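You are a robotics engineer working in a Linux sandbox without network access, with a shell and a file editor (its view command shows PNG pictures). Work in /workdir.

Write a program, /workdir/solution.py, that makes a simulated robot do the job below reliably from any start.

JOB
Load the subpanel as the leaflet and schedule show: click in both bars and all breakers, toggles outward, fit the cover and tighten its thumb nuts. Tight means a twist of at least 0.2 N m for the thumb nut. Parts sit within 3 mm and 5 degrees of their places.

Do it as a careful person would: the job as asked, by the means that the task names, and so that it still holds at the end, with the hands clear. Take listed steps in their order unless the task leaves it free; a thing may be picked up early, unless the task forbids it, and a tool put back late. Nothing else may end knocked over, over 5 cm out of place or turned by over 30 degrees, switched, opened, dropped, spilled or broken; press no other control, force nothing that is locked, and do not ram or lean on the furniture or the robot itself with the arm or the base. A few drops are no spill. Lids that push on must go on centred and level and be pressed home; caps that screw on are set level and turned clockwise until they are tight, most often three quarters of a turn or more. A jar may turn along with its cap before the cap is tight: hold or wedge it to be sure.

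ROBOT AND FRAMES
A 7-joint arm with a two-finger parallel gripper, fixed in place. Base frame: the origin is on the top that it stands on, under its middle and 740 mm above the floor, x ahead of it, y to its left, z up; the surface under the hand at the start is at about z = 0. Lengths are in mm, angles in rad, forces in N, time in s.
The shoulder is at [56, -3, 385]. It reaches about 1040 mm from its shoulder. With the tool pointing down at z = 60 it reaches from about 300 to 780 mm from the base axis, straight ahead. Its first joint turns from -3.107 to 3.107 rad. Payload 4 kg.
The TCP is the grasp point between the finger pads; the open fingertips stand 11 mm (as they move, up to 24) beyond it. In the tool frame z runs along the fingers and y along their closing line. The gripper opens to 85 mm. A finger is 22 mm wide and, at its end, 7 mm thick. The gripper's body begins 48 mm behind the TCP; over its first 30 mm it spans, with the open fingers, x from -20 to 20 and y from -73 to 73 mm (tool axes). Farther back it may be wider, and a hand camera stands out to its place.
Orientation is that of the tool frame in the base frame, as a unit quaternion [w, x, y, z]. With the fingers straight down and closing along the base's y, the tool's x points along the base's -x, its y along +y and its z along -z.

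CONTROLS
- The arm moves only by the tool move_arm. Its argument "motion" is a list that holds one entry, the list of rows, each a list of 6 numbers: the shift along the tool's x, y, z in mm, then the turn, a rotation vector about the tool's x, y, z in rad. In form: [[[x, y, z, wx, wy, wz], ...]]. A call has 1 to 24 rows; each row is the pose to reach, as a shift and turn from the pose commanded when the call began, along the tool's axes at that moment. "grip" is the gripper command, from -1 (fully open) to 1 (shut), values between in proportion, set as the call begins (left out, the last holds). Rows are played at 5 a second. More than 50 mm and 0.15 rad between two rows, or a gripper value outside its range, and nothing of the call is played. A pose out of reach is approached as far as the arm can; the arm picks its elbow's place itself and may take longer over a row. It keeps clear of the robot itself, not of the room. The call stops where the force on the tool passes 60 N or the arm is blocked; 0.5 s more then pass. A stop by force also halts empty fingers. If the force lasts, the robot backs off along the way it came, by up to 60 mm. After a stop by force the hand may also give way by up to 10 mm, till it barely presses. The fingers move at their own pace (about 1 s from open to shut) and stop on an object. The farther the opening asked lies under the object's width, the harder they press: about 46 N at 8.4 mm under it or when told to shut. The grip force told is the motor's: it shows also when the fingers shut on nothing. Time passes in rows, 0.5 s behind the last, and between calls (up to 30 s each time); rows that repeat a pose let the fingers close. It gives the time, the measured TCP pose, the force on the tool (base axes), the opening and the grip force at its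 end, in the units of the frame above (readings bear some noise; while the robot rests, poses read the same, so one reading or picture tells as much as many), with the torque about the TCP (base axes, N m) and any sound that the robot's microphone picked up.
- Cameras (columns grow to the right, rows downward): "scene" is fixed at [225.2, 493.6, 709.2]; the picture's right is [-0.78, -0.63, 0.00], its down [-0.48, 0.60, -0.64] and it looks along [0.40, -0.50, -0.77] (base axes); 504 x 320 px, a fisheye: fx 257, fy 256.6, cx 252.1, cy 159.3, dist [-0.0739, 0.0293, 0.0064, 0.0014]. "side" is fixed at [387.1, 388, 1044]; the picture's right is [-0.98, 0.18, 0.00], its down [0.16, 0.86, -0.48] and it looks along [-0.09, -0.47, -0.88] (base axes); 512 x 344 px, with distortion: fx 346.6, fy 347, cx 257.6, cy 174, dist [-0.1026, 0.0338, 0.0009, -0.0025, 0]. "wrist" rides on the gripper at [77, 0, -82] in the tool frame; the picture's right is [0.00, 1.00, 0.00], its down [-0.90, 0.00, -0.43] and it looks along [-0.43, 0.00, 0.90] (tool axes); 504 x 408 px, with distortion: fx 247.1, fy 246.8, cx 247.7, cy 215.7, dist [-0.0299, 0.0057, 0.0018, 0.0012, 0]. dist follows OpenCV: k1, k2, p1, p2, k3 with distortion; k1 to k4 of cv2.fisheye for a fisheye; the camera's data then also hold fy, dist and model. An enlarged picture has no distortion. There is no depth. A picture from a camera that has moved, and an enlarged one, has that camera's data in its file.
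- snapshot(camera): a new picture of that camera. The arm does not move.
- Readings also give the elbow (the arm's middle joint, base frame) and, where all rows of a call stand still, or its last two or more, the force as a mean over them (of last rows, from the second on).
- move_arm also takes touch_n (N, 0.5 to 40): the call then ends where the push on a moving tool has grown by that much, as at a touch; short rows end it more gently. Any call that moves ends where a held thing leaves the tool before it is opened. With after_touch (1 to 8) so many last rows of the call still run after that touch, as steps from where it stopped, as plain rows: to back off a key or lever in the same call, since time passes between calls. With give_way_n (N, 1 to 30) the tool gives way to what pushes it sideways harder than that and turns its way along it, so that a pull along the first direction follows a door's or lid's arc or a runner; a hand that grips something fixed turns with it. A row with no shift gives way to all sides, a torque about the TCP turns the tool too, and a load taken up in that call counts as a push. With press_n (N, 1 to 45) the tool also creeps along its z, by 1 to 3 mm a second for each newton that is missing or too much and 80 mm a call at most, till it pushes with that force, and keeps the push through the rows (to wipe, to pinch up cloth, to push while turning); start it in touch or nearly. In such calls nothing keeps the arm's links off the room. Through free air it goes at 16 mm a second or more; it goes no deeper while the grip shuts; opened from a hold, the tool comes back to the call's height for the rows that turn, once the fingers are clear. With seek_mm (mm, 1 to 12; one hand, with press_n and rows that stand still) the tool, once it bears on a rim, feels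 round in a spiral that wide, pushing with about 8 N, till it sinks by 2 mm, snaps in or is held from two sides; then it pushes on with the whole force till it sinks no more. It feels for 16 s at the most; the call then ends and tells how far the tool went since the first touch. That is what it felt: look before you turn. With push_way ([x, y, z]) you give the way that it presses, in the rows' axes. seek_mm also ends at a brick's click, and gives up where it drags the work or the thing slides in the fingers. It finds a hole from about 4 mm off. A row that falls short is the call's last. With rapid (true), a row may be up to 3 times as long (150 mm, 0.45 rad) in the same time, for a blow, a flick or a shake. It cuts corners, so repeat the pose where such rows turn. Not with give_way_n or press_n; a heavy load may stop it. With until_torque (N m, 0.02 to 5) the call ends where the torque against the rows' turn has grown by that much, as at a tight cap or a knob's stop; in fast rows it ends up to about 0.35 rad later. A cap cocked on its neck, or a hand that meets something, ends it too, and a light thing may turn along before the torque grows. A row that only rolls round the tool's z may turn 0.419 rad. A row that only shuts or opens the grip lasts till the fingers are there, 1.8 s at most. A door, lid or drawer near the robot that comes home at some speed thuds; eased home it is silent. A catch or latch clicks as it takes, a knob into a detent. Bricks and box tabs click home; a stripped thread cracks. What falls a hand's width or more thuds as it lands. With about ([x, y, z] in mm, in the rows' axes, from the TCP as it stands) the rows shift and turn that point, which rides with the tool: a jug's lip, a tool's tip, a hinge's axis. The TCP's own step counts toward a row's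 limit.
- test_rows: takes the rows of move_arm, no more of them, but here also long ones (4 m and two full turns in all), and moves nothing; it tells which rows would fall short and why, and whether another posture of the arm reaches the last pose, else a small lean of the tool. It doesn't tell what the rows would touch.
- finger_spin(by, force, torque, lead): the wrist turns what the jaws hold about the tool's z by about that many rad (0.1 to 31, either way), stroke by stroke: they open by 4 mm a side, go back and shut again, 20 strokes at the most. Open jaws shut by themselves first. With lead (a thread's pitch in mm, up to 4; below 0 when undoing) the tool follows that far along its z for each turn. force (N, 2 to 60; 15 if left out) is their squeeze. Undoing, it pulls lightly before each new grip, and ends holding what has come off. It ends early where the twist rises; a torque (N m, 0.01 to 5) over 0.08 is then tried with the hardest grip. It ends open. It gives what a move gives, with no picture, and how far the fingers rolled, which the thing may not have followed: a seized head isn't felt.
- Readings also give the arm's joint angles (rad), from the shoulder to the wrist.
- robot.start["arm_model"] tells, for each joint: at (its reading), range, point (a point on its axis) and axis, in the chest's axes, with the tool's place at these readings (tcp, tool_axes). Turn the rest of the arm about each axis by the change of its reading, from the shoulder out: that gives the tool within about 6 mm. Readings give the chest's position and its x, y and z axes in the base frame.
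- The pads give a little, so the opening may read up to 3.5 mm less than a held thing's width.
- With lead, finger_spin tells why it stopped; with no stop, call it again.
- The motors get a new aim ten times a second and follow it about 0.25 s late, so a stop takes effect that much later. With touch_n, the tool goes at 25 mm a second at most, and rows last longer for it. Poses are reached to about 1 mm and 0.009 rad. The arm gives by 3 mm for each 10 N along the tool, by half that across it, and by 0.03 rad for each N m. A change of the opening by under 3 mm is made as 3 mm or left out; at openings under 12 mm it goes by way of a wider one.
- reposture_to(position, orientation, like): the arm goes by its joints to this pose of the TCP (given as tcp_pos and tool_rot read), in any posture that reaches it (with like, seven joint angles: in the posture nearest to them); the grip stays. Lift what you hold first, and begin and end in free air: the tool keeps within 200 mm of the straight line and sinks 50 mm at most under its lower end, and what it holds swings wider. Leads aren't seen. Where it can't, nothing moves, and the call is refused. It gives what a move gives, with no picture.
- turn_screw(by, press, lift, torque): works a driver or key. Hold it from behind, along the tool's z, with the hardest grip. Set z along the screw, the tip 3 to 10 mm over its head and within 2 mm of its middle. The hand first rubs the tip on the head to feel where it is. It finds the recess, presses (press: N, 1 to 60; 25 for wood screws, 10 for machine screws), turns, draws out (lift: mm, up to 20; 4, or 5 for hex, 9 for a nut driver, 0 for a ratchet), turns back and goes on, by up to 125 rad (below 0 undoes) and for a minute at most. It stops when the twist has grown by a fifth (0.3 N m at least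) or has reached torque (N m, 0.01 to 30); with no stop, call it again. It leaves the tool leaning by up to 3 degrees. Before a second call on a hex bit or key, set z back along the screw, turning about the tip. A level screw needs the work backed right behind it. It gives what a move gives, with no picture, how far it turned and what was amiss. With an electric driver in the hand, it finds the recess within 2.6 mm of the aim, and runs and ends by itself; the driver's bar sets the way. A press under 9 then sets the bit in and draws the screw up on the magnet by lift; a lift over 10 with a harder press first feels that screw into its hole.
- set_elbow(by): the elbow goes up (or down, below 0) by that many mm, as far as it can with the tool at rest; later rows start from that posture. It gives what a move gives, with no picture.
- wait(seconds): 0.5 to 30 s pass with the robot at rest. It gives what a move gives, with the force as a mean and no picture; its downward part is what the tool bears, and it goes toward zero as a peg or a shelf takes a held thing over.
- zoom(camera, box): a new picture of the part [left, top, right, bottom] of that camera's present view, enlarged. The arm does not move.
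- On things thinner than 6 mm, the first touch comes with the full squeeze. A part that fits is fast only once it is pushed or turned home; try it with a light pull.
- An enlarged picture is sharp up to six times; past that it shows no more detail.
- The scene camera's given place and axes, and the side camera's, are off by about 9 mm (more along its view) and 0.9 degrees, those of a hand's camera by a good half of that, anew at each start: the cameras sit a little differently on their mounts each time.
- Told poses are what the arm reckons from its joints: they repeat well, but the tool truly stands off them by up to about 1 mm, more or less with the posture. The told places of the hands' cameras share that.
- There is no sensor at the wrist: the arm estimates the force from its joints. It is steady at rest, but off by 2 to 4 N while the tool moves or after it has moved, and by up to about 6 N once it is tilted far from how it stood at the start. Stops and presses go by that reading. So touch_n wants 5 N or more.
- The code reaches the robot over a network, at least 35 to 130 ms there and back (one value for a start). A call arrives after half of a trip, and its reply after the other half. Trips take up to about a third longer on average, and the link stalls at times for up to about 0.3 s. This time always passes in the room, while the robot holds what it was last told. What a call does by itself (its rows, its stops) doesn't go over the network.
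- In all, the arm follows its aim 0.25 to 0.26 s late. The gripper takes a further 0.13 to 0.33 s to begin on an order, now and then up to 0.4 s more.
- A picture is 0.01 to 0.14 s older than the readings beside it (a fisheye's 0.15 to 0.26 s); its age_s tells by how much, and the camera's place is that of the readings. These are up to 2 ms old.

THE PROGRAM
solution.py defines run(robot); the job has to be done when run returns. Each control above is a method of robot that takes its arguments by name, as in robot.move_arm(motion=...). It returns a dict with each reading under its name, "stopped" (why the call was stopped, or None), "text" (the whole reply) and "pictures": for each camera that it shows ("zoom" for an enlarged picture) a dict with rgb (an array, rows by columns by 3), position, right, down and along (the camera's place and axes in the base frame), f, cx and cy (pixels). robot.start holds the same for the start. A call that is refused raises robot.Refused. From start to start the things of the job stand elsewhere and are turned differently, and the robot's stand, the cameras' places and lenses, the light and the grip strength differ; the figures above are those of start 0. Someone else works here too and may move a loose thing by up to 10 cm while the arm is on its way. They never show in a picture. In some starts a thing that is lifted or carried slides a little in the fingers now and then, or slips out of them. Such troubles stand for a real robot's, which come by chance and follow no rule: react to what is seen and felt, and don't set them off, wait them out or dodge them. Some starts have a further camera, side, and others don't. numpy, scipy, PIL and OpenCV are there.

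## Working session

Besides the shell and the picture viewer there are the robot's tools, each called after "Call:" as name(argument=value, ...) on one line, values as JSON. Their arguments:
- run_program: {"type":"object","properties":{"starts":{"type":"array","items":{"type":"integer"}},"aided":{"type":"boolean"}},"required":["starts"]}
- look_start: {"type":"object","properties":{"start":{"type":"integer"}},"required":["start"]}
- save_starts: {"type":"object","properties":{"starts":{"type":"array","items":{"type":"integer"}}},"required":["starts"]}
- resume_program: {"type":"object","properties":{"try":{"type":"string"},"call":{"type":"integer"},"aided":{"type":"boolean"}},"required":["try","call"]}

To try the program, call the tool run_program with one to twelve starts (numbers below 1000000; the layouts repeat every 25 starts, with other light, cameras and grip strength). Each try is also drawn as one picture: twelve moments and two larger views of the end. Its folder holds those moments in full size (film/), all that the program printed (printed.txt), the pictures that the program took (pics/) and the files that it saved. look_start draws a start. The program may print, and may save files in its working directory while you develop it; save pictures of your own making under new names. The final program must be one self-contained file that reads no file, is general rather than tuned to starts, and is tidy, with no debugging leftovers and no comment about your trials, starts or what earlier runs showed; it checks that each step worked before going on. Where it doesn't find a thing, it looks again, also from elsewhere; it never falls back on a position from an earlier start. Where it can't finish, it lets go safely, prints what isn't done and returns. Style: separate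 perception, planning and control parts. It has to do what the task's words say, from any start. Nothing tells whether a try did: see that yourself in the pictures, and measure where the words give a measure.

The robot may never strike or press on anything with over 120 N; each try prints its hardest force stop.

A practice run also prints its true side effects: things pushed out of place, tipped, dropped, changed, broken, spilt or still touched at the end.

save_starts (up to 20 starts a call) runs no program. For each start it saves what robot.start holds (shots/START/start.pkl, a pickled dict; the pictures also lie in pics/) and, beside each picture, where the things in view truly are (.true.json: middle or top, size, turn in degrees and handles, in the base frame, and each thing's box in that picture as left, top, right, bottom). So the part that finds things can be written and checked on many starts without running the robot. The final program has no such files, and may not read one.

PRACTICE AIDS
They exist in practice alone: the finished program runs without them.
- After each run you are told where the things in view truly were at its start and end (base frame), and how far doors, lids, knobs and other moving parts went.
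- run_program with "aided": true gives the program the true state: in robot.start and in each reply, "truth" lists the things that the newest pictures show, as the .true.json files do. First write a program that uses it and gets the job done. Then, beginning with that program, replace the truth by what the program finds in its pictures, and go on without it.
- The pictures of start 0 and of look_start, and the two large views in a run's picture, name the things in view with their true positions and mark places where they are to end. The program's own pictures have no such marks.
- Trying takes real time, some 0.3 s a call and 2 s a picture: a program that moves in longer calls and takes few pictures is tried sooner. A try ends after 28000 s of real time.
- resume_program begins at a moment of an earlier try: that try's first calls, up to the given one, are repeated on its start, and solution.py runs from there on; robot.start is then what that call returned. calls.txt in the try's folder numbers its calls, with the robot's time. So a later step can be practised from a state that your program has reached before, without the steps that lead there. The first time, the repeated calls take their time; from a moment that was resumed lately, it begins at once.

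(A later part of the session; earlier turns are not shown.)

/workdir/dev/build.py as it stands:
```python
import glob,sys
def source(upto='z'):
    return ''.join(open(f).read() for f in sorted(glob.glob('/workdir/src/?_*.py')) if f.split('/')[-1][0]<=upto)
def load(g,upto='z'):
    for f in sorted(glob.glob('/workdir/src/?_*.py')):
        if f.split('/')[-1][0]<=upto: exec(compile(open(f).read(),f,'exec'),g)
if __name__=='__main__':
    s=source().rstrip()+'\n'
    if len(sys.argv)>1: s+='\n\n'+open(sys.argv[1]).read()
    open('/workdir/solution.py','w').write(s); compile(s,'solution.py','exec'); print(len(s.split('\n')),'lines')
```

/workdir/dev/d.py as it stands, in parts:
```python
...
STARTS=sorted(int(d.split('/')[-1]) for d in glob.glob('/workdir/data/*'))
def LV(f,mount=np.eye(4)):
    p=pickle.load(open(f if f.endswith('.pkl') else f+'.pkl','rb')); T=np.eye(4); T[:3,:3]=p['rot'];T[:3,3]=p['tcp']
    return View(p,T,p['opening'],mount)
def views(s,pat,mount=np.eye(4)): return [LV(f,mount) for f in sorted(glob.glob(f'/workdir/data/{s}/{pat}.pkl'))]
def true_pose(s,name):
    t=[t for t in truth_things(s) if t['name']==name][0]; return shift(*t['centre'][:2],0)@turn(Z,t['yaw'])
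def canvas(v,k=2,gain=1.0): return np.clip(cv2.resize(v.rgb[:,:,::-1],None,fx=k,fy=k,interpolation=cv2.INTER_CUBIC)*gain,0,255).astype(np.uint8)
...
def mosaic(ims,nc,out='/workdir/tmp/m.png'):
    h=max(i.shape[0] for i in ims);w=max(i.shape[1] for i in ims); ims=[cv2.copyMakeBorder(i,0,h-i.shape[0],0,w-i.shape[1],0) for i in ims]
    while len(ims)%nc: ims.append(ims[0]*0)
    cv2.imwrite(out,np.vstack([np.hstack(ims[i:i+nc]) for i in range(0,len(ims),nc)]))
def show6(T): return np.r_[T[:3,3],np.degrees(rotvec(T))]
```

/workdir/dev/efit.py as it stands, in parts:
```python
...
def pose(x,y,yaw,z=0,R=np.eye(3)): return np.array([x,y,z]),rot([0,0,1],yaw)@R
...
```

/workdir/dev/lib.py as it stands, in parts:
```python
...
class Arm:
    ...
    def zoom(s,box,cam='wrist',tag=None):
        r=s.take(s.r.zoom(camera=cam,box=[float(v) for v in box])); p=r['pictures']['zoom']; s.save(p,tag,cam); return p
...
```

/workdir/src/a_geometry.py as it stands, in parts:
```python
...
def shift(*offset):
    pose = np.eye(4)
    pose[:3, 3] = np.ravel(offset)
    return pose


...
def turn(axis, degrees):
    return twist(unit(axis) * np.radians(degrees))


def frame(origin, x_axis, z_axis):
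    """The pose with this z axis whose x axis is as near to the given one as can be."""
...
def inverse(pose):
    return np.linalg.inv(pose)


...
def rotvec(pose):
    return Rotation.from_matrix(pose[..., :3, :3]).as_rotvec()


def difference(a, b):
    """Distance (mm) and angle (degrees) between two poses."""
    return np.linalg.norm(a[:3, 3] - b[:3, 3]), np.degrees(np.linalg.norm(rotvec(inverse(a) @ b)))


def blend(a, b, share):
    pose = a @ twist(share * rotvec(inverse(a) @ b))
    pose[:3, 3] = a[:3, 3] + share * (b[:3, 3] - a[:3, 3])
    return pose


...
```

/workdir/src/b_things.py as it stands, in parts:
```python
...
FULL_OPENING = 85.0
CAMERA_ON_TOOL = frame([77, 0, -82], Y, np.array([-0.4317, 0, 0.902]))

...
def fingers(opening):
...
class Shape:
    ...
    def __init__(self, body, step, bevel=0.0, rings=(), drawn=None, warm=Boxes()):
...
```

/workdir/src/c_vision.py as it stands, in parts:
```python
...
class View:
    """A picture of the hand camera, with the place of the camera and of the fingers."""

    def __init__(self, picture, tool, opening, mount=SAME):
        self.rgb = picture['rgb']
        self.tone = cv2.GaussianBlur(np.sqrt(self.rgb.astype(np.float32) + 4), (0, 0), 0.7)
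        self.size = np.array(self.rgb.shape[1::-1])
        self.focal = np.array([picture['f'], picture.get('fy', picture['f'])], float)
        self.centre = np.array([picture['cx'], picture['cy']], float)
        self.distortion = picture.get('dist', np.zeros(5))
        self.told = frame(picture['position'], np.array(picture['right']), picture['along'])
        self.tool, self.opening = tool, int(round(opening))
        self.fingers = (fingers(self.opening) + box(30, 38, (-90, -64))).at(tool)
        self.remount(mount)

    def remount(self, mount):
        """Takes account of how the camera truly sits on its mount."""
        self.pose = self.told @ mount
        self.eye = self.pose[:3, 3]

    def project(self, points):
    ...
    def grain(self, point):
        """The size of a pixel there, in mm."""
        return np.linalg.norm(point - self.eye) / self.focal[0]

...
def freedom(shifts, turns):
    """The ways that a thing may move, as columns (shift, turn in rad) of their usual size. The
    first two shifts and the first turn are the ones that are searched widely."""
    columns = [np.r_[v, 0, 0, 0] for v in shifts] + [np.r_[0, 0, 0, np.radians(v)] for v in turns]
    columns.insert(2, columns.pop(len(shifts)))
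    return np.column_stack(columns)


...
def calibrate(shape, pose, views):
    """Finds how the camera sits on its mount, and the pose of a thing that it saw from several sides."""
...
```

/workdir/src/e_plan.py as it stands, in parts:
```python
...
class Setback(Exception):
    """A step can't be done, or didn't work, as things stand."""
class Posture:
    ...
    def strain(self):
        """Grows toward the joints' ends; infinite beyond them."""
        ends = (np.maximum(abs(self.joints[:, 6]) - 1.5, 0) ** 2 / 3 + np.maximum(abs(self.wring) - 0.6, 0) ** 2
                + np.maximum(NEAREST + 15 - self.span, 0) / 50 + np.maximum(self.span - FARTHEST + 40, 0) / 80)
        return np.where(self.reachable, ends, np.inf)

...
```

```bash
cd /workdir; cat > dev/t1.py <<'E'
from d import *
for s in STARTS:
  V=views(s,'r?')+views(s,'p?')
  D=np.array([np.r_[v.told[:3,3]-(v.tool@CAMERA_ON_TOOL)[:3,3],np.degrees(rotvec(v.told@inverse(v.tool@CAMERA_ON_TOOL)))] for v in V])
  out=[]
  for mode in (0,1):
    V=views(s,'z?'); P=views(s,'p?'); T=true_pose(s,'subpanel')
    if mode:
        for v,p in zip(V,P): v.told=v.tool@CAMERA_ON_TOOL@inverse(p.told)@v.told
    m,f=calibrate(PANEL,shift(6,-5,0)@T@turn(Z,1),V)
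    each=[show6(inverse(f.pose)@fit(PANEL,f.pose,[v],freedom([10*X,10*Y,10*Z],[10*Z]),1.2).pose)[[0,1,2,5]] for v in V]
    out+=[np.std(each,0),(f.pose[:2,3]-T[:2,3]).round(1)]
  print(s,D.mean(0),D.std(0),*out)
print(show6(inverse(P[0].told)@views(s,'z?')[0].told))
E
python dev/t1.py
```

```text
0 [ 0.82 -0.42 -0.94  0.05  0.01  0.04] [0.2  0.27 0.21 0.08 0.07 0.05] [0.02 0.09 0.11 0.02] [ 0.2 -0.5] [0.12 0.08 0.07 0.03] [-0.2 -0.4]
1 [ 0.52 -0.74 -0.86  0.04 -0.02 -0.01] [0.23 0.28 0.14 0.08 0.08 0.05] [0.05 0.31 0.12 0.02] [ 0.9 -1. ] [0.35 0.19 0.38 0.04] [ 0.5 -0.7]
2 [ 0.15 -0.69 -0.97 -0.08 -0.07  0.15] [0.29 0.24 0.21 0.07 0.08 0.04] [0.23 0.09 0.15 0.04] [ 0.3 -1.6] [0.21 0.23 0.15 0.06] [-0.2 -0.3]
3 [ 0.13 -0.81 -0.98 -0.02  0.09 -0.02] [0.25 0.21 0.17 0.06 0.05 0.06] [0.1  0.39 0.04 0.02] [-0.9 -0.7] [0.06 0.12 0.13 0.09] [-0.5  0.2]
4 [ 0.47 -0.52 -0.84 -0.09  0.05 -0.01] [0.46 0.24 0.31 0.1  0.1  0.05] [0.22 0.25 0.1  0.05] [-0.7 -1.6] [0.29 0.42 0.09 0.08] [-0.8 -0.4]
5 [ 0.79  0.53 -0.93  0.01  0.05  0.04] [0.4  0.35 0.15 0.14 0.07 0.06] [0.13 0.19 0.07 0.02] [0.5 1. ] [0.09 0.11 0.16 0.06] [0.2 0.3]
6 [ 0.69  0.16 -0.91  0.02  0.    0.03] [0.22 0.13 0.18 0.09 0.06 0.03] [0.23 0.08 0.09 0.06] [ 0.9 -0.1] [0.2  0.06 0.04 0.05] [ 0.3 -0.3]
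7 [-0.07  0.7  -1.    0.06 -0.07  0.05] [0.27 0.36 0.17 0.11 0.1  0.17] [0.05 0.07 0.06 0.02] [0.4 0.8] [0.26 0.22 0.12 0.03] [ 0.  -0.2]
8 [ 0.31  0.52 -0.71 -0.1  -0.05 -0.04] [0.23 0.42 0.21 0.09 0.1  0.07] [0.11 0.01 0.15 0.03] [1. 0.] [0.18 0.32 0.09 0.07] [0.6 0.1]
11 [ 0.03  0.73 -0.85  0.03  0.01 -0.04] [0.14 0.18 0.17 0.09 0.09 0.04] [0.14 0.14 0.1  0.06] [0.9 0.5] [0.21 0.19 0.16 0.03] [ 1.  -0.3]
13 [-0.03  0.7  -0.84 -0.04  0.   -0.03] [0.24 0.23 0.17 0.06 0.08 0.06] [0.11 0.08 0.05 0.02] [0.1 0.7] [0.08 0.06 0.18 0.03] [0.2 0.1]
15 [ 0.75  0.31 -0.87 -0.05  0.02 -0.05] [0.31 0.34 0.24 0.1  0.08 0.06] [0.08 0.11 0.2  0.05] [1.4 0. ] [0.21 0.27 0.28 0.07] [0.7 0.1]
18 [-0.76 -0.17 -0.95 -0.02  0.05 -0.01] [0.24 0.32 0.17 0.06 0.1  0.06] [0.31 0.41 0.2  0.01] [-1.3  0.4] [0.44 0.07 0.26 0.05] [0.2 0.4]
20 [ 0.93 -0.06 -0.93 -0.04 -0.07 -0.06] [0.21 0.2  0.18 0.09 0.09 0.05] [0.41 0.22 0.24 0.05] [0.3 0.5] [0.48 0.22 0.32 0.02] [-0.8  0.8]
22 [ 0.64 -0.27 -0.76  0.09  0.   -0.1 ] [0.31 0.26 0.15 0.09 0.09 0.05] [0.09 0.06 0.06 0.02] [0.4 0.9] [0.17 0.01 0.12 0.04] [-0.1  0.6]
[-0.12 -0.29 -0.1  -0.08  0.01  0.03]
```

View /workdir/tmp/m.png

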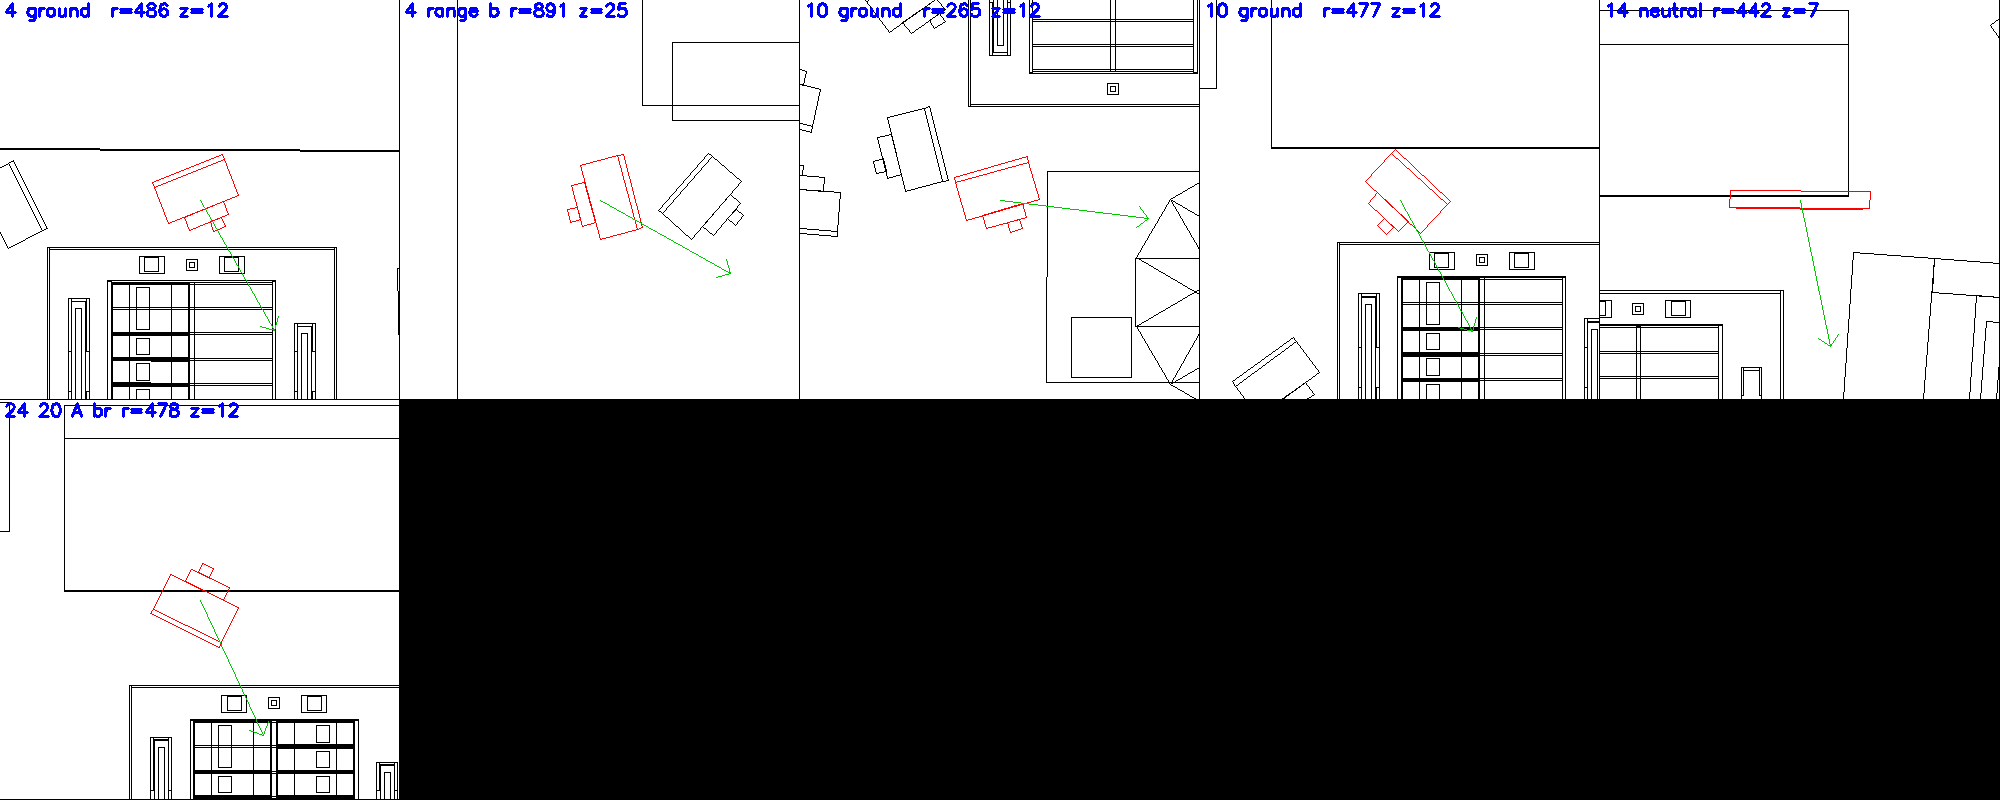

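```bash
cd /workdir; cat runs/012_start8/solution.py | head -80; echo ------; cat runs/013_start8/solution.py | head -60; echo -----; cat runs/013_start8/printed.txt | cut -c1-230 | tail -32
```

```text
import sys; sys.path.insert(0,'/workdir/dev')
from lib import *
def run(robot):
    a=Arm(robot); t0=time.time(); R=down(0)
    p=np.array([436.2,-187.5,130])
    a.go(grip=1,hold=3); a.show('nut')
    a.go(p,step=25); a.show('lift'); a.go([417,100,130]); a.show('moved'); a.go([417,100,118]); a.zoom([170,190,330,320],tag='nut2')
    a.go([417,100,80],R,step=2,touch_n=5); a.show('down',1); a.zoom([170,190,330,320],tag='nut3')
    a.go(hold=3,press_n=6); a.show('press')
    a.go(R=down(100),grip=-.0) if 0 else None
    for i in range(7):
        r=a.go(R=rot([0,0,1],-20)@a.R,press_n=6,hold=0); a.show('turn')
    a.zoom([170,190,330,320],tag='nut4')
    for i in range(2):
        r=a.take(robot.finger_spin(by=6.3,force=20,torque=0.3,lead=1.5)); a.show('spin',1)
        a.zoom([170,190,330,320],tag=f'spin{i}')
    print(time.time()-t0)
------
import sys; sys.path.insert(0,'/workdir/dev')
from lib import *
def run(robot):
    a=Arm(robot); t0=time.time()
    p=np.array([417.2,99.9,96.5])
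    for i in range(14):
        rows=a.rows([(p,down(0)),(p,down(90))],ang=.41); a.play(rows); 
        a.go(grip=1); a.show('grip')
        rows=a.rows([(p,down(0)),(p-[0,0,.5],down(-90))],ang=.3); r=a.play(rows,until_torque=.3); a.show('turn')
        if r['stopped']: break
        a.grip(36)
        p[2]=max(p[2]-.5,93.5)
        if i%2: a.zoom([170,190,330,320],tag=f'spin{i}')
    a.take(robot.wait(seconds=1)); a.show('w')
    for i in range(8):
        r=a.go(R=rot([0,0,1],-2)@a.R,hold=1); a.show('turn')
    a.grip(36); a.show('open'); a.zoom([170,190,330,320],tag=f'end')
    print(time.time()-t0)
-----
[grip] t=120.6 p=417.4 100.1 96.1 e=0.2 0.2 -0.4 re=0.0 0.2 -0.2 F=-0.2 -0.3 -0.3 T=0.02 0.06 0.08 op=25.2 gf=48.0 
[turn] t=123.6 p=417.5 99.7 95.7 e=0.3 -0.2 -0.3 re=0.2 0.1 -0.2 F=0.8 -1.3 -1.1 T=0.03 0.13 0.00 op=24.8 gf=48.1 
[grip] t=128.9 p=417.5 99.7 96.0 e=0.3 -0.2 0.0 re=0.1 0.2 -0.2 F=-1.0 0.9 -0.9 T=-0.28 0.06 -0.04 op=24.8 gf=47.7 
[turn] t=132.7 p=417.5 100.0 95.5 e=0.3 0.1 0.0 re=0.3 0.0 -0.5 F=0.4 -0.3 -2.0 T=0.11 0.17 -0.12 op=24.8 gf=47.6 
[grip] t=138.0 p=417.3 99.7 94.9 e=0.1 -0.2 -0.6 re=0.1 0.1 -0.3 F=0.9 -1.4 -0.1 T=0.32 0.25 0.03 op=24.8 gf=47.2 
[turn] t=141.4 p=417.3 99.8 94.4 e=0.1 -0.1 -0.6 re=0.2 -0.1 -0.4 F=-0.4 0.0 -1.0 T=0.04 -0.14 0.09 op=24.8 gf=47.7 
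[grip] t=146.7 p=417.4 99.9 94.3 e=0.2 0.0 -0.7 re=-0.1 0.2 -0.2 F=-0.2 0.6 -0.5 T=0.11 0.08 0.00 op=24.8 gf=47.8 
[turn] t=149.7 p=417.4 100.1 93.9 e=0.2 0.2 -0.6 re=0.3 -0.2 -0.3 F=-0.4 1.3 -0.6 T=-0.15 -0.01 -0.08 op=24.8 gf=48.3 
[grip] t=154.9 p=417.3 100.3 94.4 e=0.1 0.4 -0.1 re=0.2 -0.0 0.1 F=0.9 -0.4 -1.2 T=0.09 0.24 0.06 op=24.8 gf=47.6 
[turn] t=157.8 p=417.4 99.5 93.8 e=0.2 -0.4 -0.2 re=0.3 -0.2 -0.5 F=-0.3 -3.9 -0.6 T=0.24 0.02 0.08 op=24.8 gf=47.5 
[grip] t=163.0 p=417.4 99.9 93.3 e=0.2 0.0 -0.7 re=0.2 0.2 0.0 F=0.6 -1.7 0.6 T=0.26 0.01 0.04 op=24.8 gf=48.2 
[turn] t=166.0 p=417.4 99.6 93.2 e=0.2 -0.3 -0.3 re=0.3 0.0 -0.2 F=1.6 -0.1 -0.8 T=-0.11 0.26 0.05 op=24.8 gf=48.0 
[grip] t=171.0 p=417.3 100.2 93.0 e=0.1 0.3 -0.5 re=0.0 0.2 0.0 F=2.4 -0.8 -1.1 T=-0.03 0.46 -0.03 op=24.8 gf=47.4 
[turn] t=174.4 p=417.6 99.5 92.6 e=0.4 -0.4 -0.4 re=0.2 -0.1 -0.2 F=0.3 -1.3 0.6 T=0.25 0.04 0.11 op=24.8 gf=47.6 
[grip] t=179.9 p=417.4 100.4 93.5 e=0.2 0.5 0.0 re=-0.1 0.4 0.0 F=1.8 0.4 -0.3 T=-0.07 0.28 0.01 op=24.8 gf=47.1 
[turn] t=181.7 p=417.6 100.1 93.2 e=0.0 0.0 0.0 re=0.0 0.0 0.0 F=0.6 -0.6 -0.7 T=-0.23 0.06 -0.34 op=24.8 gf=48.6  stopped in row 6: the torque grew by the amount asked; the commanded pose is now the measured one
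[w] t=183.2 p=417.6 100.1 93.1 e=0.0 0.0 -0.1 re=0.0 -0.0 0.7 F=0.0 -0.5 -0.6 T=-0.37 0.04 -0.12 op=24.8 gf=48.5 
[turn] t=184.2 p=417.7 100.1 92.8 e=0.1 0.0 -0.4 re=-0.1 -0.0 1.3 F=-0.2 -0.5 0.9 T=0.10 0.12 0.34 op=24.8 gf=47.9 
[turn] t=185.2 p=417.7 100.1 92.8 e=0.1 0.0 -0.4 re=-0.1 0.1 1.2 F=0.6 -0.8 -0.3 T=0.21 0.10 0.49 op=24.8 gf=47.7 
[turn] t=186.2 p=417.7 100.1 92.7 e=0.1 0.0 -0.5 re=-0.1 0.1 1.2 F=0.0 -0.3 0.0 T=0.29 0.08 0.48 op=24.8 gf=47.2 
[turn] t=187.9 p=417.7 100.1 92.5 e=0.1 0.0 -0.7 re=-0.3 0.1 1.1 F=0.1 -1.1 -5.7 T=-0.15 -0.28 -0.08 op=25.2 gf=47.5 
[turn] t=188.8 p=417.6 100.1 92.5 e=0.0 0.0 -0.7 re=-0.2 -0.0 1.3 F=0.5 -2.2 -4.9 T=0.31 -0.16 0.02 op=25.2 gf=47.8 
[turn] t=189.8 p=417.6 100.0 92.4 e=0.0 -0.1 -0.8 re=-0.2 -0.0 1.6 F=0.1 -1.5 -4.2 T=0.47 -0.04 0.17 op=25.2 gf=47.8 
[turn] t=190.8 p=417.6 100.0 92.4 e=0.0 -0.1 -0.8 re=-0.1 0.0 1.6 F=1.4 -0.3 -4.8 T=0.48 0.27 0.50 op=25.2 gf=47.6 
[turn] t=191.8 p=417.6 100.0 92.4 e=0.0 -0.1 -0.8 re=-0.1 0.0 1.5 F=1.8 -0.1 -6.3 T=-0.13 0.30 0.52 op=25.2 gf=48.4 
[open] t=194.1 p=417.5 99.9 91.6 e=-0.1 -0.2 -1.6 re=-0.2 0.0 0.6 F=1.3 -0.9 -0.5 T=0.12 0.32 -0.08 op=36.0 gf=0.0 
139.5888316631317
```

```bash
cd /workdir; cat runs/009_start8/printed.txt | cut -c1-260 | tail -22; echo; cat runs/010_start8/printed.txt | cut -c1-260 | tail -28
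```

```text
[('floor', 361, 100)] t=45.4 p=360.9 100.1 50.0 e=0.0 0.0 0.0 re=0.0 0.0 0.0 F=-0.1 -1.3 -0.5 T=0.12 0.03 -0.07 op=0.0 gf=37.7  stopped in row 17: the force on the tool changed by as much as was asked; the commanded pose now lies on the row's line, as far alon
[('floor', 361, 213)] t=51.4 p=360.7 212.9 66.1 e=0.0 0.0 0.0 re=0.0 0.0 0.0 F=1.2 -0.5 -0.4 T=-0.03 0.33 -0.04 op=0.0 gf=38.3  stopped in row 13: the force on the tool changed by as much as was asked; the commanded pose now lies on the row's line, as far alon
[('floor', 361, 244)] t=55.3 p=361.0 244.2 89.9 e=0.0 0.0 0.0 re=0.0 0.0 0.0 F=1.1 0.1 -0.5 T=-0.09 0.38 -0.11 op=0.0 gf=38.2  stopped in row 7: the force on the tool changed by as much as was asked; the commanded pose now lies on the row's line, as far along 
[at] t=71.3 p=284.4 457.0 66.6 e=0.1 0.0 -0.4 re=-0.0 0.1 0.0 F=1.5 -0.4 -0.3 T=0.02 0.31 0.06 op=62.8 gf=0.0 
[grasp] t=73.3 p=284.1 456.9 67.1 e=-0.2 -0.1 0.1 re=-0.0 0.1 0.0 F=0.8 -2.4 -0.1 T=0.32 0.33 0.05 op=42.0 gf=45.9 
[(3, 0)] t=79.5 p=338.2 141.8 85.4 e=0.0 0.0 0.0 re=0.0 0.0 0.0 F=-0.5 -1.2 0.0 T=0.15 0.20 -0.07 op=42.0 gf=46.8  stopped in row 9: the force on the tool changed by as much as was asked; the commanded pose now lies on the row's line, as far along as the tool 
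[   +4] t=80.7 p=338.4 141.9 85.3 e=0.2 0.1 3.9 re=-0.0 -0.2 0.0 F=0.2 0.5 5.3 T=-0.15 0.20 -0.03 op=42.0 gf=46.7 
[(1.5, 0)] t=84.9 p=336.0 141.6 81.9 e=0.0 0.0 0.0 re=0.0 0.0 0.0 F=1.7 0.3 0.0 T=0.07 0.49 -0.03 op=42.0 gf=46.4  stopped in row 10: the force on the tool changed by as much as was asked; the commanded pose now lies on the row's line, as far along as the tool
[   +4] t=86.1 p=336.3 141.8 81.7 e=0.3 0.2 3.8 re=-0.1 0.2 0.2 F=-1.6 -0.5 10.4 T=0.10 0.36 0.05 op=42.0 gf=46.5 
[(-1.5, 0)] t=90.1 p=334.9 141.4 83.6 e=0.0 0.0 0.0 re=0.0 0.0 0.0 F=2.9 0.1 -1.6 T=-0.12 0.22 0.01 op=42.0 gf=46.1  stopped in row 9: the force on the tool changed by as much as was asked; the commanded pose now lies on the row's line, as far along as the too
[   +4] t=91.3 p=334.9 141.5 81.8 e=0.0 0.1 2.2 re=0.1 -0.0 0.1 F=4.3 0.4 2.9 T=-0.15 0.37 0.10 op=42.0 gf=45.9 
[(0, -2)] t=94.8 p=335.7 139.9 91.4 e=0.0 0.0 0.0 re=0.0 0.0 0.0 F=1.3 0.1 -1.7 T=-0.03 0.36 -0.12 op=42.0 gf=46.6  stopped in row 7: the force on the tool changed by as much as was asked; the commanded pose now lies on the row's line, as far along as the tool
[   +4] t=96.0 p=335.6 140.6 87.5 e=-0.1 0.7 0.1 re=0.5 -0.1 0.1 F=1.2 0.9 -1.3 T=0.33 0.13 -0.05 op=42.0 gf=46.0 
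[(0, 0)] t=100.2 p=335.3 141.1 81.8 e=0.0 0.0 0.0 re=0.0 0.0 0.0 F=1.5 -1.5 -0.4 T=0.23 0.43 0.06 op=42.0 gf=46.6  stopped in row 10: the force on the tool changed by as much as was asked; the commanded pose now lies on the row's line, as far along as the tool
[   +4] t=101.4 p=335.4 141.3 81.6 e=0.1 0.2 3.8 re=0.0 0.0 0.0 F=1.0 -1.8 10.8 T=0.16 0.52 0.06 op=42.0 gf=45.9 
[press] t=103.0 p=335.8 141.5 80.7 e=0.0 0.0 0.0 re=0.0 0.0 0.0 F=-2.5 -3.6 35.5 T=0.14 0.49 0.00 op=42.0 gf=46.2  heard: snap
[pull] t=103.9 p=335.8 141.5 80.7 e=0.0 0.0 -2.5 re=0.0 0.0 0.0 F=-1.7 -3.5 27.1 T=0.15 0.42 0.03 op=42.0 gf=46.0 
[pull] t=104.9 p=335.8 141.5 80.7 e=0.0 0.0 -5.0 re=0.0 0.0 0.0 F=-1.0 -3.2 21.5 T=0.15 0.37 0.04 op=42.0 gf=46.7 
[pull] t=105.9 p=335.8 141.5 80.7 e=0.0 0.0 -7.5 re=0.0 0.0 0.0 F=-0.4 -2.8 13.1 T=0.18 0.31 0.05 op=42.0 gf=46.6 
[pull] t=106.8 p=335.8 141.5 80.7 e=0.0 0.0 -10.0 re=0.0 0.0 0.0 F=-0.1 -2.6 7.2 T=0.19 0.22 0.04 op=42.0 gf=46.4 
[pull] t=107.8 p=335.8 141.5 80.7 e=0.0 0.0 -12.5 re=0.0 0.0 0.0 F=0.5 -1.8 -1.7 T=0.20 0.16 0.07 op=42.0 gf=46.5 
[pull] t=108.8 p=335.9 141.5 80.7 e=0.1 0.0 -15.0 re=0.0 0.0 0.0 F=0.5 -1.2 -8.7 T=0.20 0.17 0.04 op=42.0 gf=46.1 

[at] t=8.9 p=254.6 -234.1 28.1 e=0.3 0.1 -0.4 re=-0.1 -0.1 0.1 F=0.6 -0.6 0.3 T=0.08 0.21 0.03 op=40.8 gf=0.1 -0.87 0.89 0.01 2.33 0.15 -0.07 0.69
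[grasp] t=11.1 p=254.4 -233.8 28.1 e=0.1 0.4 -0.4 re=-0.1 -0.1 0.1 F=2.3 -1.2 0.4 T=0.16 0.80 -0.01 op=16.0 gf=47.8 
[lift] t=13.1 p=253.9 -234.7 160.0 e=-0.4 -0.5 0.0 re=-0.0 -0.1 0.0 F=1.6 0.1 -6.3 T=0.10 0.43 0.08 op=16.0 gf=47.5 
[over] t=17.1 p=309.7 99.9 159.8 e=-0.3 -0.1 -0.2 re=-0.1 -0.2 -0.1 F=2.4 -1.0 -4.8 T=0.22 0.41 -0.19 op=16.0 gf=47.6 0.39 0.42 0.02 2.41 -0.02 0.31 -0.36
[down] t=20.9 p=309.8 100.3 94.3 e=0.0 0.0 0.0 re=0.0 0.0 0.0 F=0.8 -0.6 -2.5 T=0.41 0.31 -0.05 op=16.0 gf=47.9  stopped in row 11: touch
[press] t=22.4 p=309.7 100.3 94.2 e=0.0 0.0 0.0 re=0.0 0.0 0.0 F=-0.9 -1.2 16.0 T=-0.13 0.59 -0.03 op=16.0 gf=47.6 
[nut] t=33.6 p=436.0 -187.1 25.5 e=-0.2 0.4 -0.5 re=0.0 -0.1 -0.1 F=1.3 -0.7 0.5 T=-0.01 0.40 0.05 op=26.4 gf=47.8 
[down] t=40.4 p=417.1 99.8 107.8 e=0.0 0.0 0.0 re=0.0 0.0 0.0 F=0.9 0.0 -0.6 T=-0.05 0.16 0.03 op=0.0 gf=38.0 0.26 0.68 -0.01 2.12 0.02 0.35 -0.29 stopped in row 8: touch
[spin] t=93.1 p=418.1 100.0 105.1 e=1.0 0.2 -2.7 re=0.6 0.3 -147.6 F=-0.7 -0.3 1.2 T=-0.02 -0.03 0.00 op=12.8 gf=0.0 0.70 0.76 0.62 2.14 -0.92 0.53 -1.96 fingers rolled: 6.301 strokes: 6
[spin] t=158.4 p=417.2 100.2 104.5 e=0.1 0.4 -3.3 re=-0.5 -0.3 79.9 F=0.8 -0.7 -0.7 T=0.07 0.21 0.05 op=12.8 gf=0.0 0.07 0.71 -0.27 2.12 0.52 0.37 0.62 fingers rolled: 6.301 strokes: 6
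[spin] t=219.1 p=417.3 100.1 103.7 e=0.2 0.3 -4.1 re=0.7 -0.3 -93.2 F=0.1 -0.3 -0.3 T=0.06 0.08 0.07 op=12.8 gf=0.0 0.56 0.71 0.40 2.14 -0.70 0.41 -1.22 fingers rolled: 6.004 strokes: 8
[spin] t=252.8 p=417.0 99.4 104.2 e=-0.1 -0.4 -3.6 re=1.4 -0.0 -94.2 F=1.1 0.2 0.5 T=-0.06 0.32 0.09 op=12.8 gf=0.0 0.55 0.70 0.40 2.15 -0.72 0.40 -1.21 fingers rolled: 6.301 strokes: 4
242.23207235336304
```

```bash
cd /workdir; python - <<'E'
import pickle,numpy as np
from scipy.spatial.transform import Rotation as R
for n in ('p0','z0','p1','z1'):
    p=pickle.load(open(f'data/0/{n}.pkl','rb')); print({k:v for k,v in p.items() if k not in('rgb','truth','rot')}); print(R.from_matrix(p['rot']).as_quat())
st=pickle.load(open('shots/3/start.pkl','rb')); print(st.keys()); print(st['text'][:900])
E
head -12 runs/009_start8/calls.txt | cut -c1-200
```

```text
{'position': array([ 238.1, -258. ,  379.3]), 'right': array([-0.5826,  0.8128,  0.0041]), 'down': array([0.8128, 0.5826, 0.0014]), 'along': array([-0.0012,  0.0042, -1.    ]), 'f': 247.1, 'cx': 247.7, 'cy': 215.7, 'fy': 246.8, 'dist': array([-0.0299,  0.0057,  0.0018,  0.0012,  0.    ]), 'model': 'radial', 'age_s': 0.031, 'tcp': array([ 265.3, -237.3,  273.2]), 'cam': 'wrist', 'opening': 85.2}
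[-0.29886584  0.92858316 -0.06597039 -0.20990577]
{'position': array([ 238.2, -257.9,  379.3]), 'right': array([-0.5831,  0.8125,  0.0041]), 'down': array([0.8125, 0.5831, 0.0011]), 'along': array([-0.0015,  0.0039, -1.    ]), 'f': 420.2, 'cx': 229.0, 'cy': 264.8, 'age_s': 0.024, 'tcp': array([ 265.3, -237.3,  273.2]), 'cam': 'wrist', 'opening': 85.2}
[-0.29886584  0.92858316 -0.06597039 -0.20990577]
{'position': array([ 204.1, -243.3,  379.2]), 'right': array([0.5662, 0.8243, 0.0047]), 'down': array([ 0.8244, -0.5662, -0.0028]), 'along': array([ 4.0e-04,  5.4e-03, -1.0e+00]), 'f': 247.1, 'cx': 247.7, 'cy': 215.7, 'fy': 246.8, 'dist': array([-0.0299,  0.0057,  0.0018,  0.0012,  0.    ]), 'model': 'radial', 'age_s': 0.029, 'tcp': array([ 231.8, -262.1,  272.7]), 'cam': 'wrist', 'opening': 85.2}
[ 0.28908283  0.93126685  0.06801949 -0.21106048]
{'position': array([ 204.3, -243.1,  379.3]), 'right': array([0.5661, 0.8244, 0.003 ]), 'down': array([ 0.8244, -0.5661, -0.0032]), 'along': array([-0.001 ,  0.0043, -1.    ]), 'f': 420.7, 'cx': 293.0, 'cy': 201.1, 'age_s': 0.032, 'tcp': array([ 231.8, -262.1,  272.7]), 'cam': 'wrist', 'opening': 85.2}
[ 0.28908283  0.93126685  0.06801949 -0.21106048]
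dict_keys(['stopped', 'text', 'time', 'tcp_pos', 'tool_rot', 'ft_force', 'torque', 'opening', 'finger_force', 'joint angles', 'elbow', 'chest position', 'chest axes', 'pictures', 'arm_model'])
time: 0.0
tcp_pos: [247.2, 484.0, 292.7]
tool_rot: [0.0, 0.0, 1.0, 0.0]
ft_force: [0.0, 0.0, 0.0]
torque: [0.0, 0.0, 0.0]
opening: 85.3
finger_force: 0.0
joint angles: [1.201, 0.59, 0.003, 1.415, -0.002, 1.136, 1.944]
elbow: [150.1, 215.9, 735.0]
chest position: [0.0, 0.2, 384.9]
chest axes: [[1.0, 0.0, 0.0], [0.0, 1.0, 0.0], [0.0, 0.0, 1.0]]
1 3.3 s move_arm
2 4.8 s move_arm
3 5.6 s move_arm
4 6.4 s move_arm
5 7.2 s move_arm
6 7.9 s move_arm
7 8.7 s move_arm
8 9.5 s move_arm
9 10.2 s move_arm
10 11.0 s move_arm
11 11.8 s move_arm
12 12.5 s move_arm
```

```bash
cd /workdir; cat > dev/t1.py <<'E'
from d import *
A=[];b=[];rot=[]
G=[views(s,'r?')+views(s,'p?') for s in STARTS]
for s in range(len(G)):
    st=pickle.load(open(f'shots/{STARTS[s]}/start.pkl','rb')); p=st['pictures']['wrist']; q=st['tool_rot']; T=shift(st['tcp_pos']); T[:3,:3]=Rotation.from_quat([*q[1:],q[0]]).as_matrix(); G[s].append(View(p,T,85))
ex=[]
for f in glob.glob('runs/0*_start8/*.pkl'):
    try:
        p=pickle.load(open(f,'rb'))
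        if p['cam']=='wrist' and not f.startswith('runs/015'): ex.append(LV(f))
    except Exception as e: pass
G[STARTS.index(8)]+=ex; print(len(ex))
for k,V in enumerate(G):
    for v in V:
        row=np.zeros((3,3+3*len(G))); row[:,:3]=v.tool[:3,:3]; row[:,3+3*k:6+3*k]=np.eye(3); A.append(row); b.append(v.told[:3,3]-v.tool[:3,3]); rot.append(np.degrees(rotvec(inverse(v.tool@CAMERA_ON_TOOL)@v.told)))
x=np.linalg.lstsq(np.vstack(A),np.hstack(b),rcond=None)[0]; print(x[:3]); print(x[3:].reshape(-1,3).T); print((np.vstack(A)@x-np.hstack(b)).reshape(-1,3).std(0)); print(np.mean(rot,0),np.std(rot,0))
E
python dev/t1.py
```

```text
158
[ 76.86   0.   -81.35]
[[ 0.78  0.49  0.13  0.11  0.4   0.77  0.67 -0.1   0.42 -0.01 -0.04  0.74 -0.75  0.91  0.59]
 [-0.44 -0.75 -0.68 -0.79 -0.52  0.54  0.18  0.71  0.41  0.7   0.69  0.28 -0.15 -0.05 -0.25]
 [-0.29 -0.21 -0.31 -0.32 -0.2  -0.26 -0.23 -0.34 -0.13 -0.21 -0.18 -0.23 -0.3  -0.27 -0.1 ]]
[0.24 0.22 0.18]
[ 0.09 -0.01  0.  ] [0.07 0.08 0.08]
```

```bash
cd /workdir; python - <<'E'
s=open('src/b_things.py').read()
s=s.replace("CAMERA_ON_TOOL = frame([77, 0, -82], Y, np.array([-0.4317, 0, 0.902]))","CAMERA_ON_TOOL = frame([76.9, 0, -81.4], Y, np.array([-0.4303, 0, 0.9027]))")
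open('src/b_things.py','w').write(s)
s=open('src/c_vision.py').read()
s=s.replace("def __init__(self, picture, tool, opening, mount=SAME):","def __init__(self, picture, told, opening, mount):")
s=s.replace("""        self.told = frame(picture['position'], np.array(picture['right']), picture['along'])
        self.tool, self.opening = tool, int(round(opening))
        self.fingers = (fingers(self.opening) + box(30, 38, (-90, -64))).at(tool)
""","""        self.told, self.tool = told, told @ inverse(CAMERA_ON_TOOL)
        self.fingers = (fingers(int(round(opening))) + box(30, 38, (-90, -64))).at(self.tool)
""")
open('src/c_vision.py','w').write(s)
s=open('dev/d.py').read()
s=s.replace("return View(p,T,p['opening'],mount)","v=View(p,frame(p['position'],np.array(p['right']),p['along']),p['opening'],mount); v.read=T; return v")
open('dev/d.py','w').write(s)
E
cat > dev/t1.py <<'E'
from d import *
print(np.mean([np.degrees(rotvec(inverse(v.read@CAMERA_ON_TOOL)@v.told)) for s in STARTS for v in views(s,'r?')],0))
E
python dev/t1.py; ls runs/013_start8/pics | head; cat runs/013_start8/pics/*1*.json | head -5 | cut -c1-600; python - <<'E'
import pickle
p=pickle.load(open('/workdir/data/0/z0.pkl','rb')); print(p['truth'])
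E
```

```text
[-0.    0.02  0.  ]
054_zoom.json
054_zoom.png
065_zoom.json
065_zoom.png
076_zoom.json
076_zoom.png
087_zoom.json
087_zoom.png
107_zoom.json
107_zoom.png
{"position": [494.3, 110.5, 172.4], "right": [0.132, -0.9912, 0.0011], "down": [-0.8943, -0.1186, 0.4315], "along": [-0.4276, -0.058, -0.9021], "f": 770.2, "cx": 245.1, "cy": 80.8, "age_s": 0.03}
[{'name': 'subpanel', 'centre': [189.0, -269.0, 42.0], 'size': [290.0, 250.0, 84.0], 'yaw': -134.0, 'tilt': 0, 'foot_top_z': [0.0, 84.0]}, {'name': 'panel cover', 'centre': [-114.0, -476.0, 9.0], 'size': [290.0, 250.0, 18.0], 'yaw': -161.0, 'tilt': 0, 'foot_top_z': [0.0, 18.0]}, {'name': 'neutral bar', 'centre': [151.0, -709.0, 7.0], 'size': [14.0, 140.0, 18.0], 'yaw': -55.0, 'tilt': 90, 'foot_top_z': [0.0, 14.0]}, {'name': 'ground bar', 'centre': [150.0, -606.0, 9.0], 'size': [14.0, 90.0, 18.0], 'yaw': -62.0, 'tilt': 0, 'foot_top_z': [0.0, 18.0]}, {'name': 'dryer breaker', 'centre': [521.0, -146.0, 25.0], 'size': [76.0, 50.0, 68.0], 'yaw': -44.0, 'tilt': 90, 'foot_top_z': [0.0, 50.0]}, {'name': 'fifteen amp breaker', 'centre': [222.0, 45.0, 12.0], 'size': [76.0, 25.0, 68.0], 'yaw': -141.0, 'tilt': 90, 'foot_top_z': [0.0, 25.0]}, {'name': 'ground fault breaker', 'centre': [167.0, -35.0, 34.0], 'size': [76.0, 25.0, 68.0], 'yaw': -137.0, 'tilt': 0, 'foot_top_z': [0.0, 68.0]}, {'name': 'fifteen amp breaker', 'centre': [666.0, -42.0, 12.0], 'size': [76.0, 25.0, 68.0], 'yaw': -61.0, 'tilt': 90, 'foot_top_z': [0.0, 25.0]}, {'name': 'fifteen amp breaker', 'centre': [456.0, -41.0, 12.0], 'size': [76.0, 25.0, 68.0], 'yaw': 80.0, 'tilt': 90, 'foot_top_z': [0.0, 25.0]}, {'name': 'ground fault breaker', 'centre': [439.0, -201.0, 12.0], 'size': [76.0, 25.0, 68.0], 'yaw': -20.0, 'tilt': 90, 'foot_top_z': [0.0, 25.0]}, {'name':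 'twenty amp breaker', 'centre': [518.0, 168.0, 12.0], 'size': [76.0, 25.0, 68.0], 'yaw': 100.0, 'tilt': 90, 'foot_top_z': [0.0, 25.0]}, {'name': 'arc fault breaker', 'centre': [592.0, 98.0, 12.0], 'size': [76.0, 25.0, 68.0], 'yaw': 166.0, 'tilt': 90, 'foot_top_z': [0.0, 25.0]}, {'name': 'twenty amp breaker', 'centre': [414.0, 47.0, 12.0], 'size': [76.0, 25.0, 68.0], 'yaw': -48.0, 'tilt': 90, 'foot_top_z': [0.0, 25.0]}, {'name': 'range breaker', 'centre': [551.0, 1.0, 25.0], 'size': [76.0, 50.0, 68.0], 'yaw': -46.0, 'tilt': 90, 'foot_top_z': [0.0, 50.0]}, {'name': 'arc fault breaker', 'centre': [217.0, 169.0, 12.0], 'size': [76.0, 25.0, 68.0], 'yaw': -138.0, 'tilt': 90, 'foot_top_z': [0.0, 25.0]}, {'name': 'twenty amp breaker', 'centre': [326.0, -86.0, 12.0], 'size': [76.0, 25.0, 68.0], 'yaw': 126.0, 'tilt': 90, 'foot_top_z': [0.0, 25.0]}]
```

```bash
cd /workdir; df -h . | tail -1; cat > src/f_control.py <<'E'


# ======================================================================================
# Control: the arm, its fingers and its camera
# ======================================================================================

class Slipped(Setback):
    """The part has left the fingers."""


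def spaced(tools, steps):
    """Rows along a path of poses, `steps` mm apart; a turn counts by how far it swings the wrist."""
    tools = np.asarray(tools)
    moves = np.linalg.norm(np.diff(tools[:, :3, 3], axis=0), axis=1)
    turns = np.linalg.norm(rotvec(inverse(tools[:-1]) @ tools[1:]), axis=1)
    progress = np.r_[0, np.cumsum(np.maximum(moves, 330 * turns) / steps + 1e-6)]
    marks = np.interp(np.linspace(0, progress[-1], int(progress[-1]) + 2)[1:], progress, np.arange(len(tools)))
    return [blend(tools[int(mark)], tools[int(np.ceil(mark))], mark % 1) for mark in marks]


class Arm:
    """Moves the tool and keeps the latest readings. `aim` is the pose last commanded."""
    STIFFNESS = np.array([6.0, 6.0, 2.9])       # N for each mm that the arm gives, along the tool's axes

    def __init__(self, robot):
        self.robot, self.mount, self.snapped = robot, SAME, False
        self.read(robot.start)
        self.aim, self.camera_offsets = self.tool, []
        self.lens = self.view(robot.start['pictures']['wrist'])

    def read(self, reply):
        self.tool = shift(reply['tcp_pos'])
        self.tool[:3, :3] = Rotation.from_quat(np.roll(reply['tool_rot'], -1)).as_matrix()
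        self.force, self.torque = np.array(reply['ft_force']), np.array(reply['torque'])
        self.opening, self.joints = reply['opening'], np.array(reply['joint angles'])
        self.snapped |= 'snap' in reply['text'] or 'click' in reply['text']

    def view(self, picture):
        """A picture as a view, with the camera's told place brought in line with the tool's."""
        told = frame(picture['position'], np.array(picture['right']), picture['along'])
        self.camera_offsets.append(told[:3, 3] - (self.tool @ CAMERA_ON_TOOL)[:3, 3])
        return View(picture, shift(-np.median(self.camera_offsets, axis=0)) @ told, self.opening, self.mount)

    def look(self, points=None, margin=12.0):
        """A picture of the hand camera: the whole view, or enlarged round some points."""
        if points is None:
            return self.view(self.robot.snapshot(camera='wrist')['pictures']['wrist'])
        self.lens.told = self.tool @ CAMERA_ON_TOOL
        self.lens.remount(self.mount)
        size, pixels = self.lens.size, self.lens.project(points)
        low, high = np.clip(pixels.min(0), 0, size), np.clip(pixels.max(0), 0, size)
        half = size / 2 * np.clip(((high - low + 2 * margin / self.lens.grain(points.mean(0))) / size).max(), 0.17, 0.95)
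        middle = np.clip((low + high) / 2, half, size - half)
        return self.view(self.robot.zoom(camera='wrist', box=np.r_[middle - half, middle + half].tolist())['pictures']['zoom'])

    def play(self, tools, **options):
        """Takes the tool through these poses, one row each. Tells why it stopped early, if it did."""
        tools = np.array(tools)
        while len(tools):
            steps = inverse(self.aim) @ tools[:24]
            rows = np.hstack([steps[:, :3, 3], rotvec(steps)])
            rows = rows[np.cumsum(np.linalg.norm(rows[:, 3:], axis=1) > 2.65) <= 1]
            reply = self.robot.move_arm(motion=[rows.tolist()], **options)
            self.read(reply)
            self.aim, tools = tools[len(rows) - 1], tools[len(rows):]
            distance, angle = difference(self.aim, self.tool)
            if reply['stopped'] or distance > 2.5 or angle > 1.5:
                self.aim = self.tool
            elif abs(self.force).max() < 8:
                self.aim = blend(self.aim, self.tool, 0.25)
            if reply['stopped'] and LEFT_THE_TOOL in reply['stopped']:
                raise Slipped('it slipped out of the fingers')
            if reply['stopped'] or 'out of reach' in reply['text']:
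                return reply['stopped'] or 'out of reach'
        return None

    def follow(self, route, **options):
        """Goes along a planned route, more slowly where there is little room."""
        rows, last = [], self.aim
        for tools, gaps in route:
            rows += spaced([last, *tools[1:]], np.clip(1.2 * np.minimum(gaps[1:], gaps[:-1]), 12, 45))
            last = rows[-1]
            rows += [last] * int(gaps[-1] < 40)
        stop = self.play(rows, **options)
        if stop:
            raise Setback(f'the arm was held up on its way: {stop}')

    def slide(self, goal, step=15.0, **options):
        """Goes straight to a pose."""
        return self.play(spaced([self.aim, goal], step), **options)

    def settle(self, goal):
        """Goes straight to a pose nearby, and works off what the arm falls short."""
        self.slide(goal)
        for _ in range(3):
            distance, angle = difference(goal, self.tool)
            if distance < 0.45 and angle < 0.35 or distance > 4:
                break
            self.slide(self.aim @ inverse(self.tool) @ goal)

    def touch(self, goal, force=8.0):
        """Goes gently toward a pose; returns how far short of it something stopped the tool."""
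        self.slide(goal, 3.0, touch_n=force)
        return difference(goal, self.tool)[0]

    def press(self, force, **options):
        """Pushes straight down with this force."""
        self.play([self.aim] * 5, press_n=force, push_way=(-self.aim[2, :3]).tolist(), **options)

    def ease(self, weight=0.0):
        """Takes back what the arm has given under a push, so that it rests without strain."""
        for _ in range(4):
            force = self.force + weight * Z
            if np.linalg.norm(force) < 6:
                break
            self.slide(self.aim @ shift(force @ self.tool[:3, :3] / self.STIFFNESS))
        self.aim = self.tool

    def set_fingers(self, opening):
        self.play([self.aim], grip=grip_command(opening))


def grip_command(opening):
    return float(1 - 2 * opening / FULL_OPENING)


LEFT_THE_TOOL = 'left'
E
grep -rh "stopped" runs/*/printed.txt runs/*/log.txt 2>/dev/null | sed 's/.*stopped/stopped/' | cut -c1-200 | sed 's/[0-9]\+/N/g' | sort | uniq -c; grep -rh "out of reach" runs/*/printed.txt | sed 's/.*gf=//' | cut -c1-250 | head -3; grep -rhi "slip\|left the\|leaves" runs/*/printed.txt | sed 's/.*gf=//' | cut -c1-250 | head
```

```text
/dev/vda        252G  2.4G   79G   3% /
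     10 stopped in row N: the force on the tool changed by as much as was asked; the commanded pose now lies on the row's line, as far along as the tool got
      6 stopped in row N: the force on the tool changed by as much as was asked; the commanded pose now lies on the row's line, as far along as the tool got"]
      1 stopped in row N: the torque grew by the amount asked; the commanded pose is now the measured one
      3 stopped in row N: touch
      1 stopped': None, 'text': "time: N.N\ntcp_pos: [N.N, N.N, N.N]\ntool_rot: [N.N, N.N, N.N, N.N]\nft_force: [N.N, N.N, -N.N]\ntorque: [-N.N, N.N, -N.N]\nopening: N.N\nfinger_force: N.N\njoint 
      1 stopped': None, 'text': 'N.N times; it has an f, cx and cy of its own', 'N.N times; it has an f, cx and cy of its own': '', 'truth': [{'name': 'subpanel', 'centre': [N.N, N.N, N.N], 'size': [N
      1 stopped': None, 'text': 'every row is in reach', 'every row is in reach': '', 'truth': [{'name': 'subpanel', 'centre': [N.N, N.N, N.N], 'size': [N.N, N.N, N.N], 'yaw': -N.N, 'tilt': N, 'foo
0.0 q=[0.881, 1.208, -0.792, 2.527, 1.307, 2.044, 2.272] stop=None ['out of reach, approached as far as the arm can: row 1 (row 1: joint 4, 6 at its end (1 is at the shoulder); short by 7.0 mm and 0.122 rad)']
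0.1 q=[0.89, 0.859, -0.588, 2.073, 1.564, 1.803, 3.063] stop=None ['out of reach, approached as far as the arm can: row 5 (row 5: joint 7 at its end (1 is at the shoulder); short by 42.0 mm and 0.017 rad)']
```

```bash
cd /workdir; ls runs/010_start8/*.png runs/011_start8/*.png runs/012_start8/*.png | tr '\n' ' '; cat > dev/t1.py <<'E'
from d import *
fs=[f for r in ('010','011','012') for f in sorted(glob.glob(f'runs/{r}_start8/*.pkl')) if pickle.load(open(f,'rb'))['cam']=='wrist' and 'spin' not in f]
ims=[]
for f in fs[:12]:
    im=canvas(LV(f),1,1.3); cv2.putText(im,f[5:8]+f.split('/')[-1],(4,16),0,.6,(0,255,0),1); ims.append(im)
mosaic(ims,4)
E
python dev/t1.py
```

```text
runs/010_start8/cov.png runs/010_start8/cov2.png runs/010_start8/cov3.png runs/010_start8/film.png runs/010_start8/nut.png runs/010_start8/nut2.png runs/010_start8/nut3.png runs/010_start8/spin0.png runs/010_start8/spin1.png runs/010_start8/spin2.png runs/010_start8/spin3.png runs/011_start8/film.png runs/011_start8/n0.png runs/011_start8/n1.png runs/011_start8/n2.png runs/012_start8/film.png runs/012_start8/nut2.png runs/012_start8/nut3.png runs/012_start8/nut4.png runs/012_start8/spin0.png runs/012_start8/spin1.png 
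```

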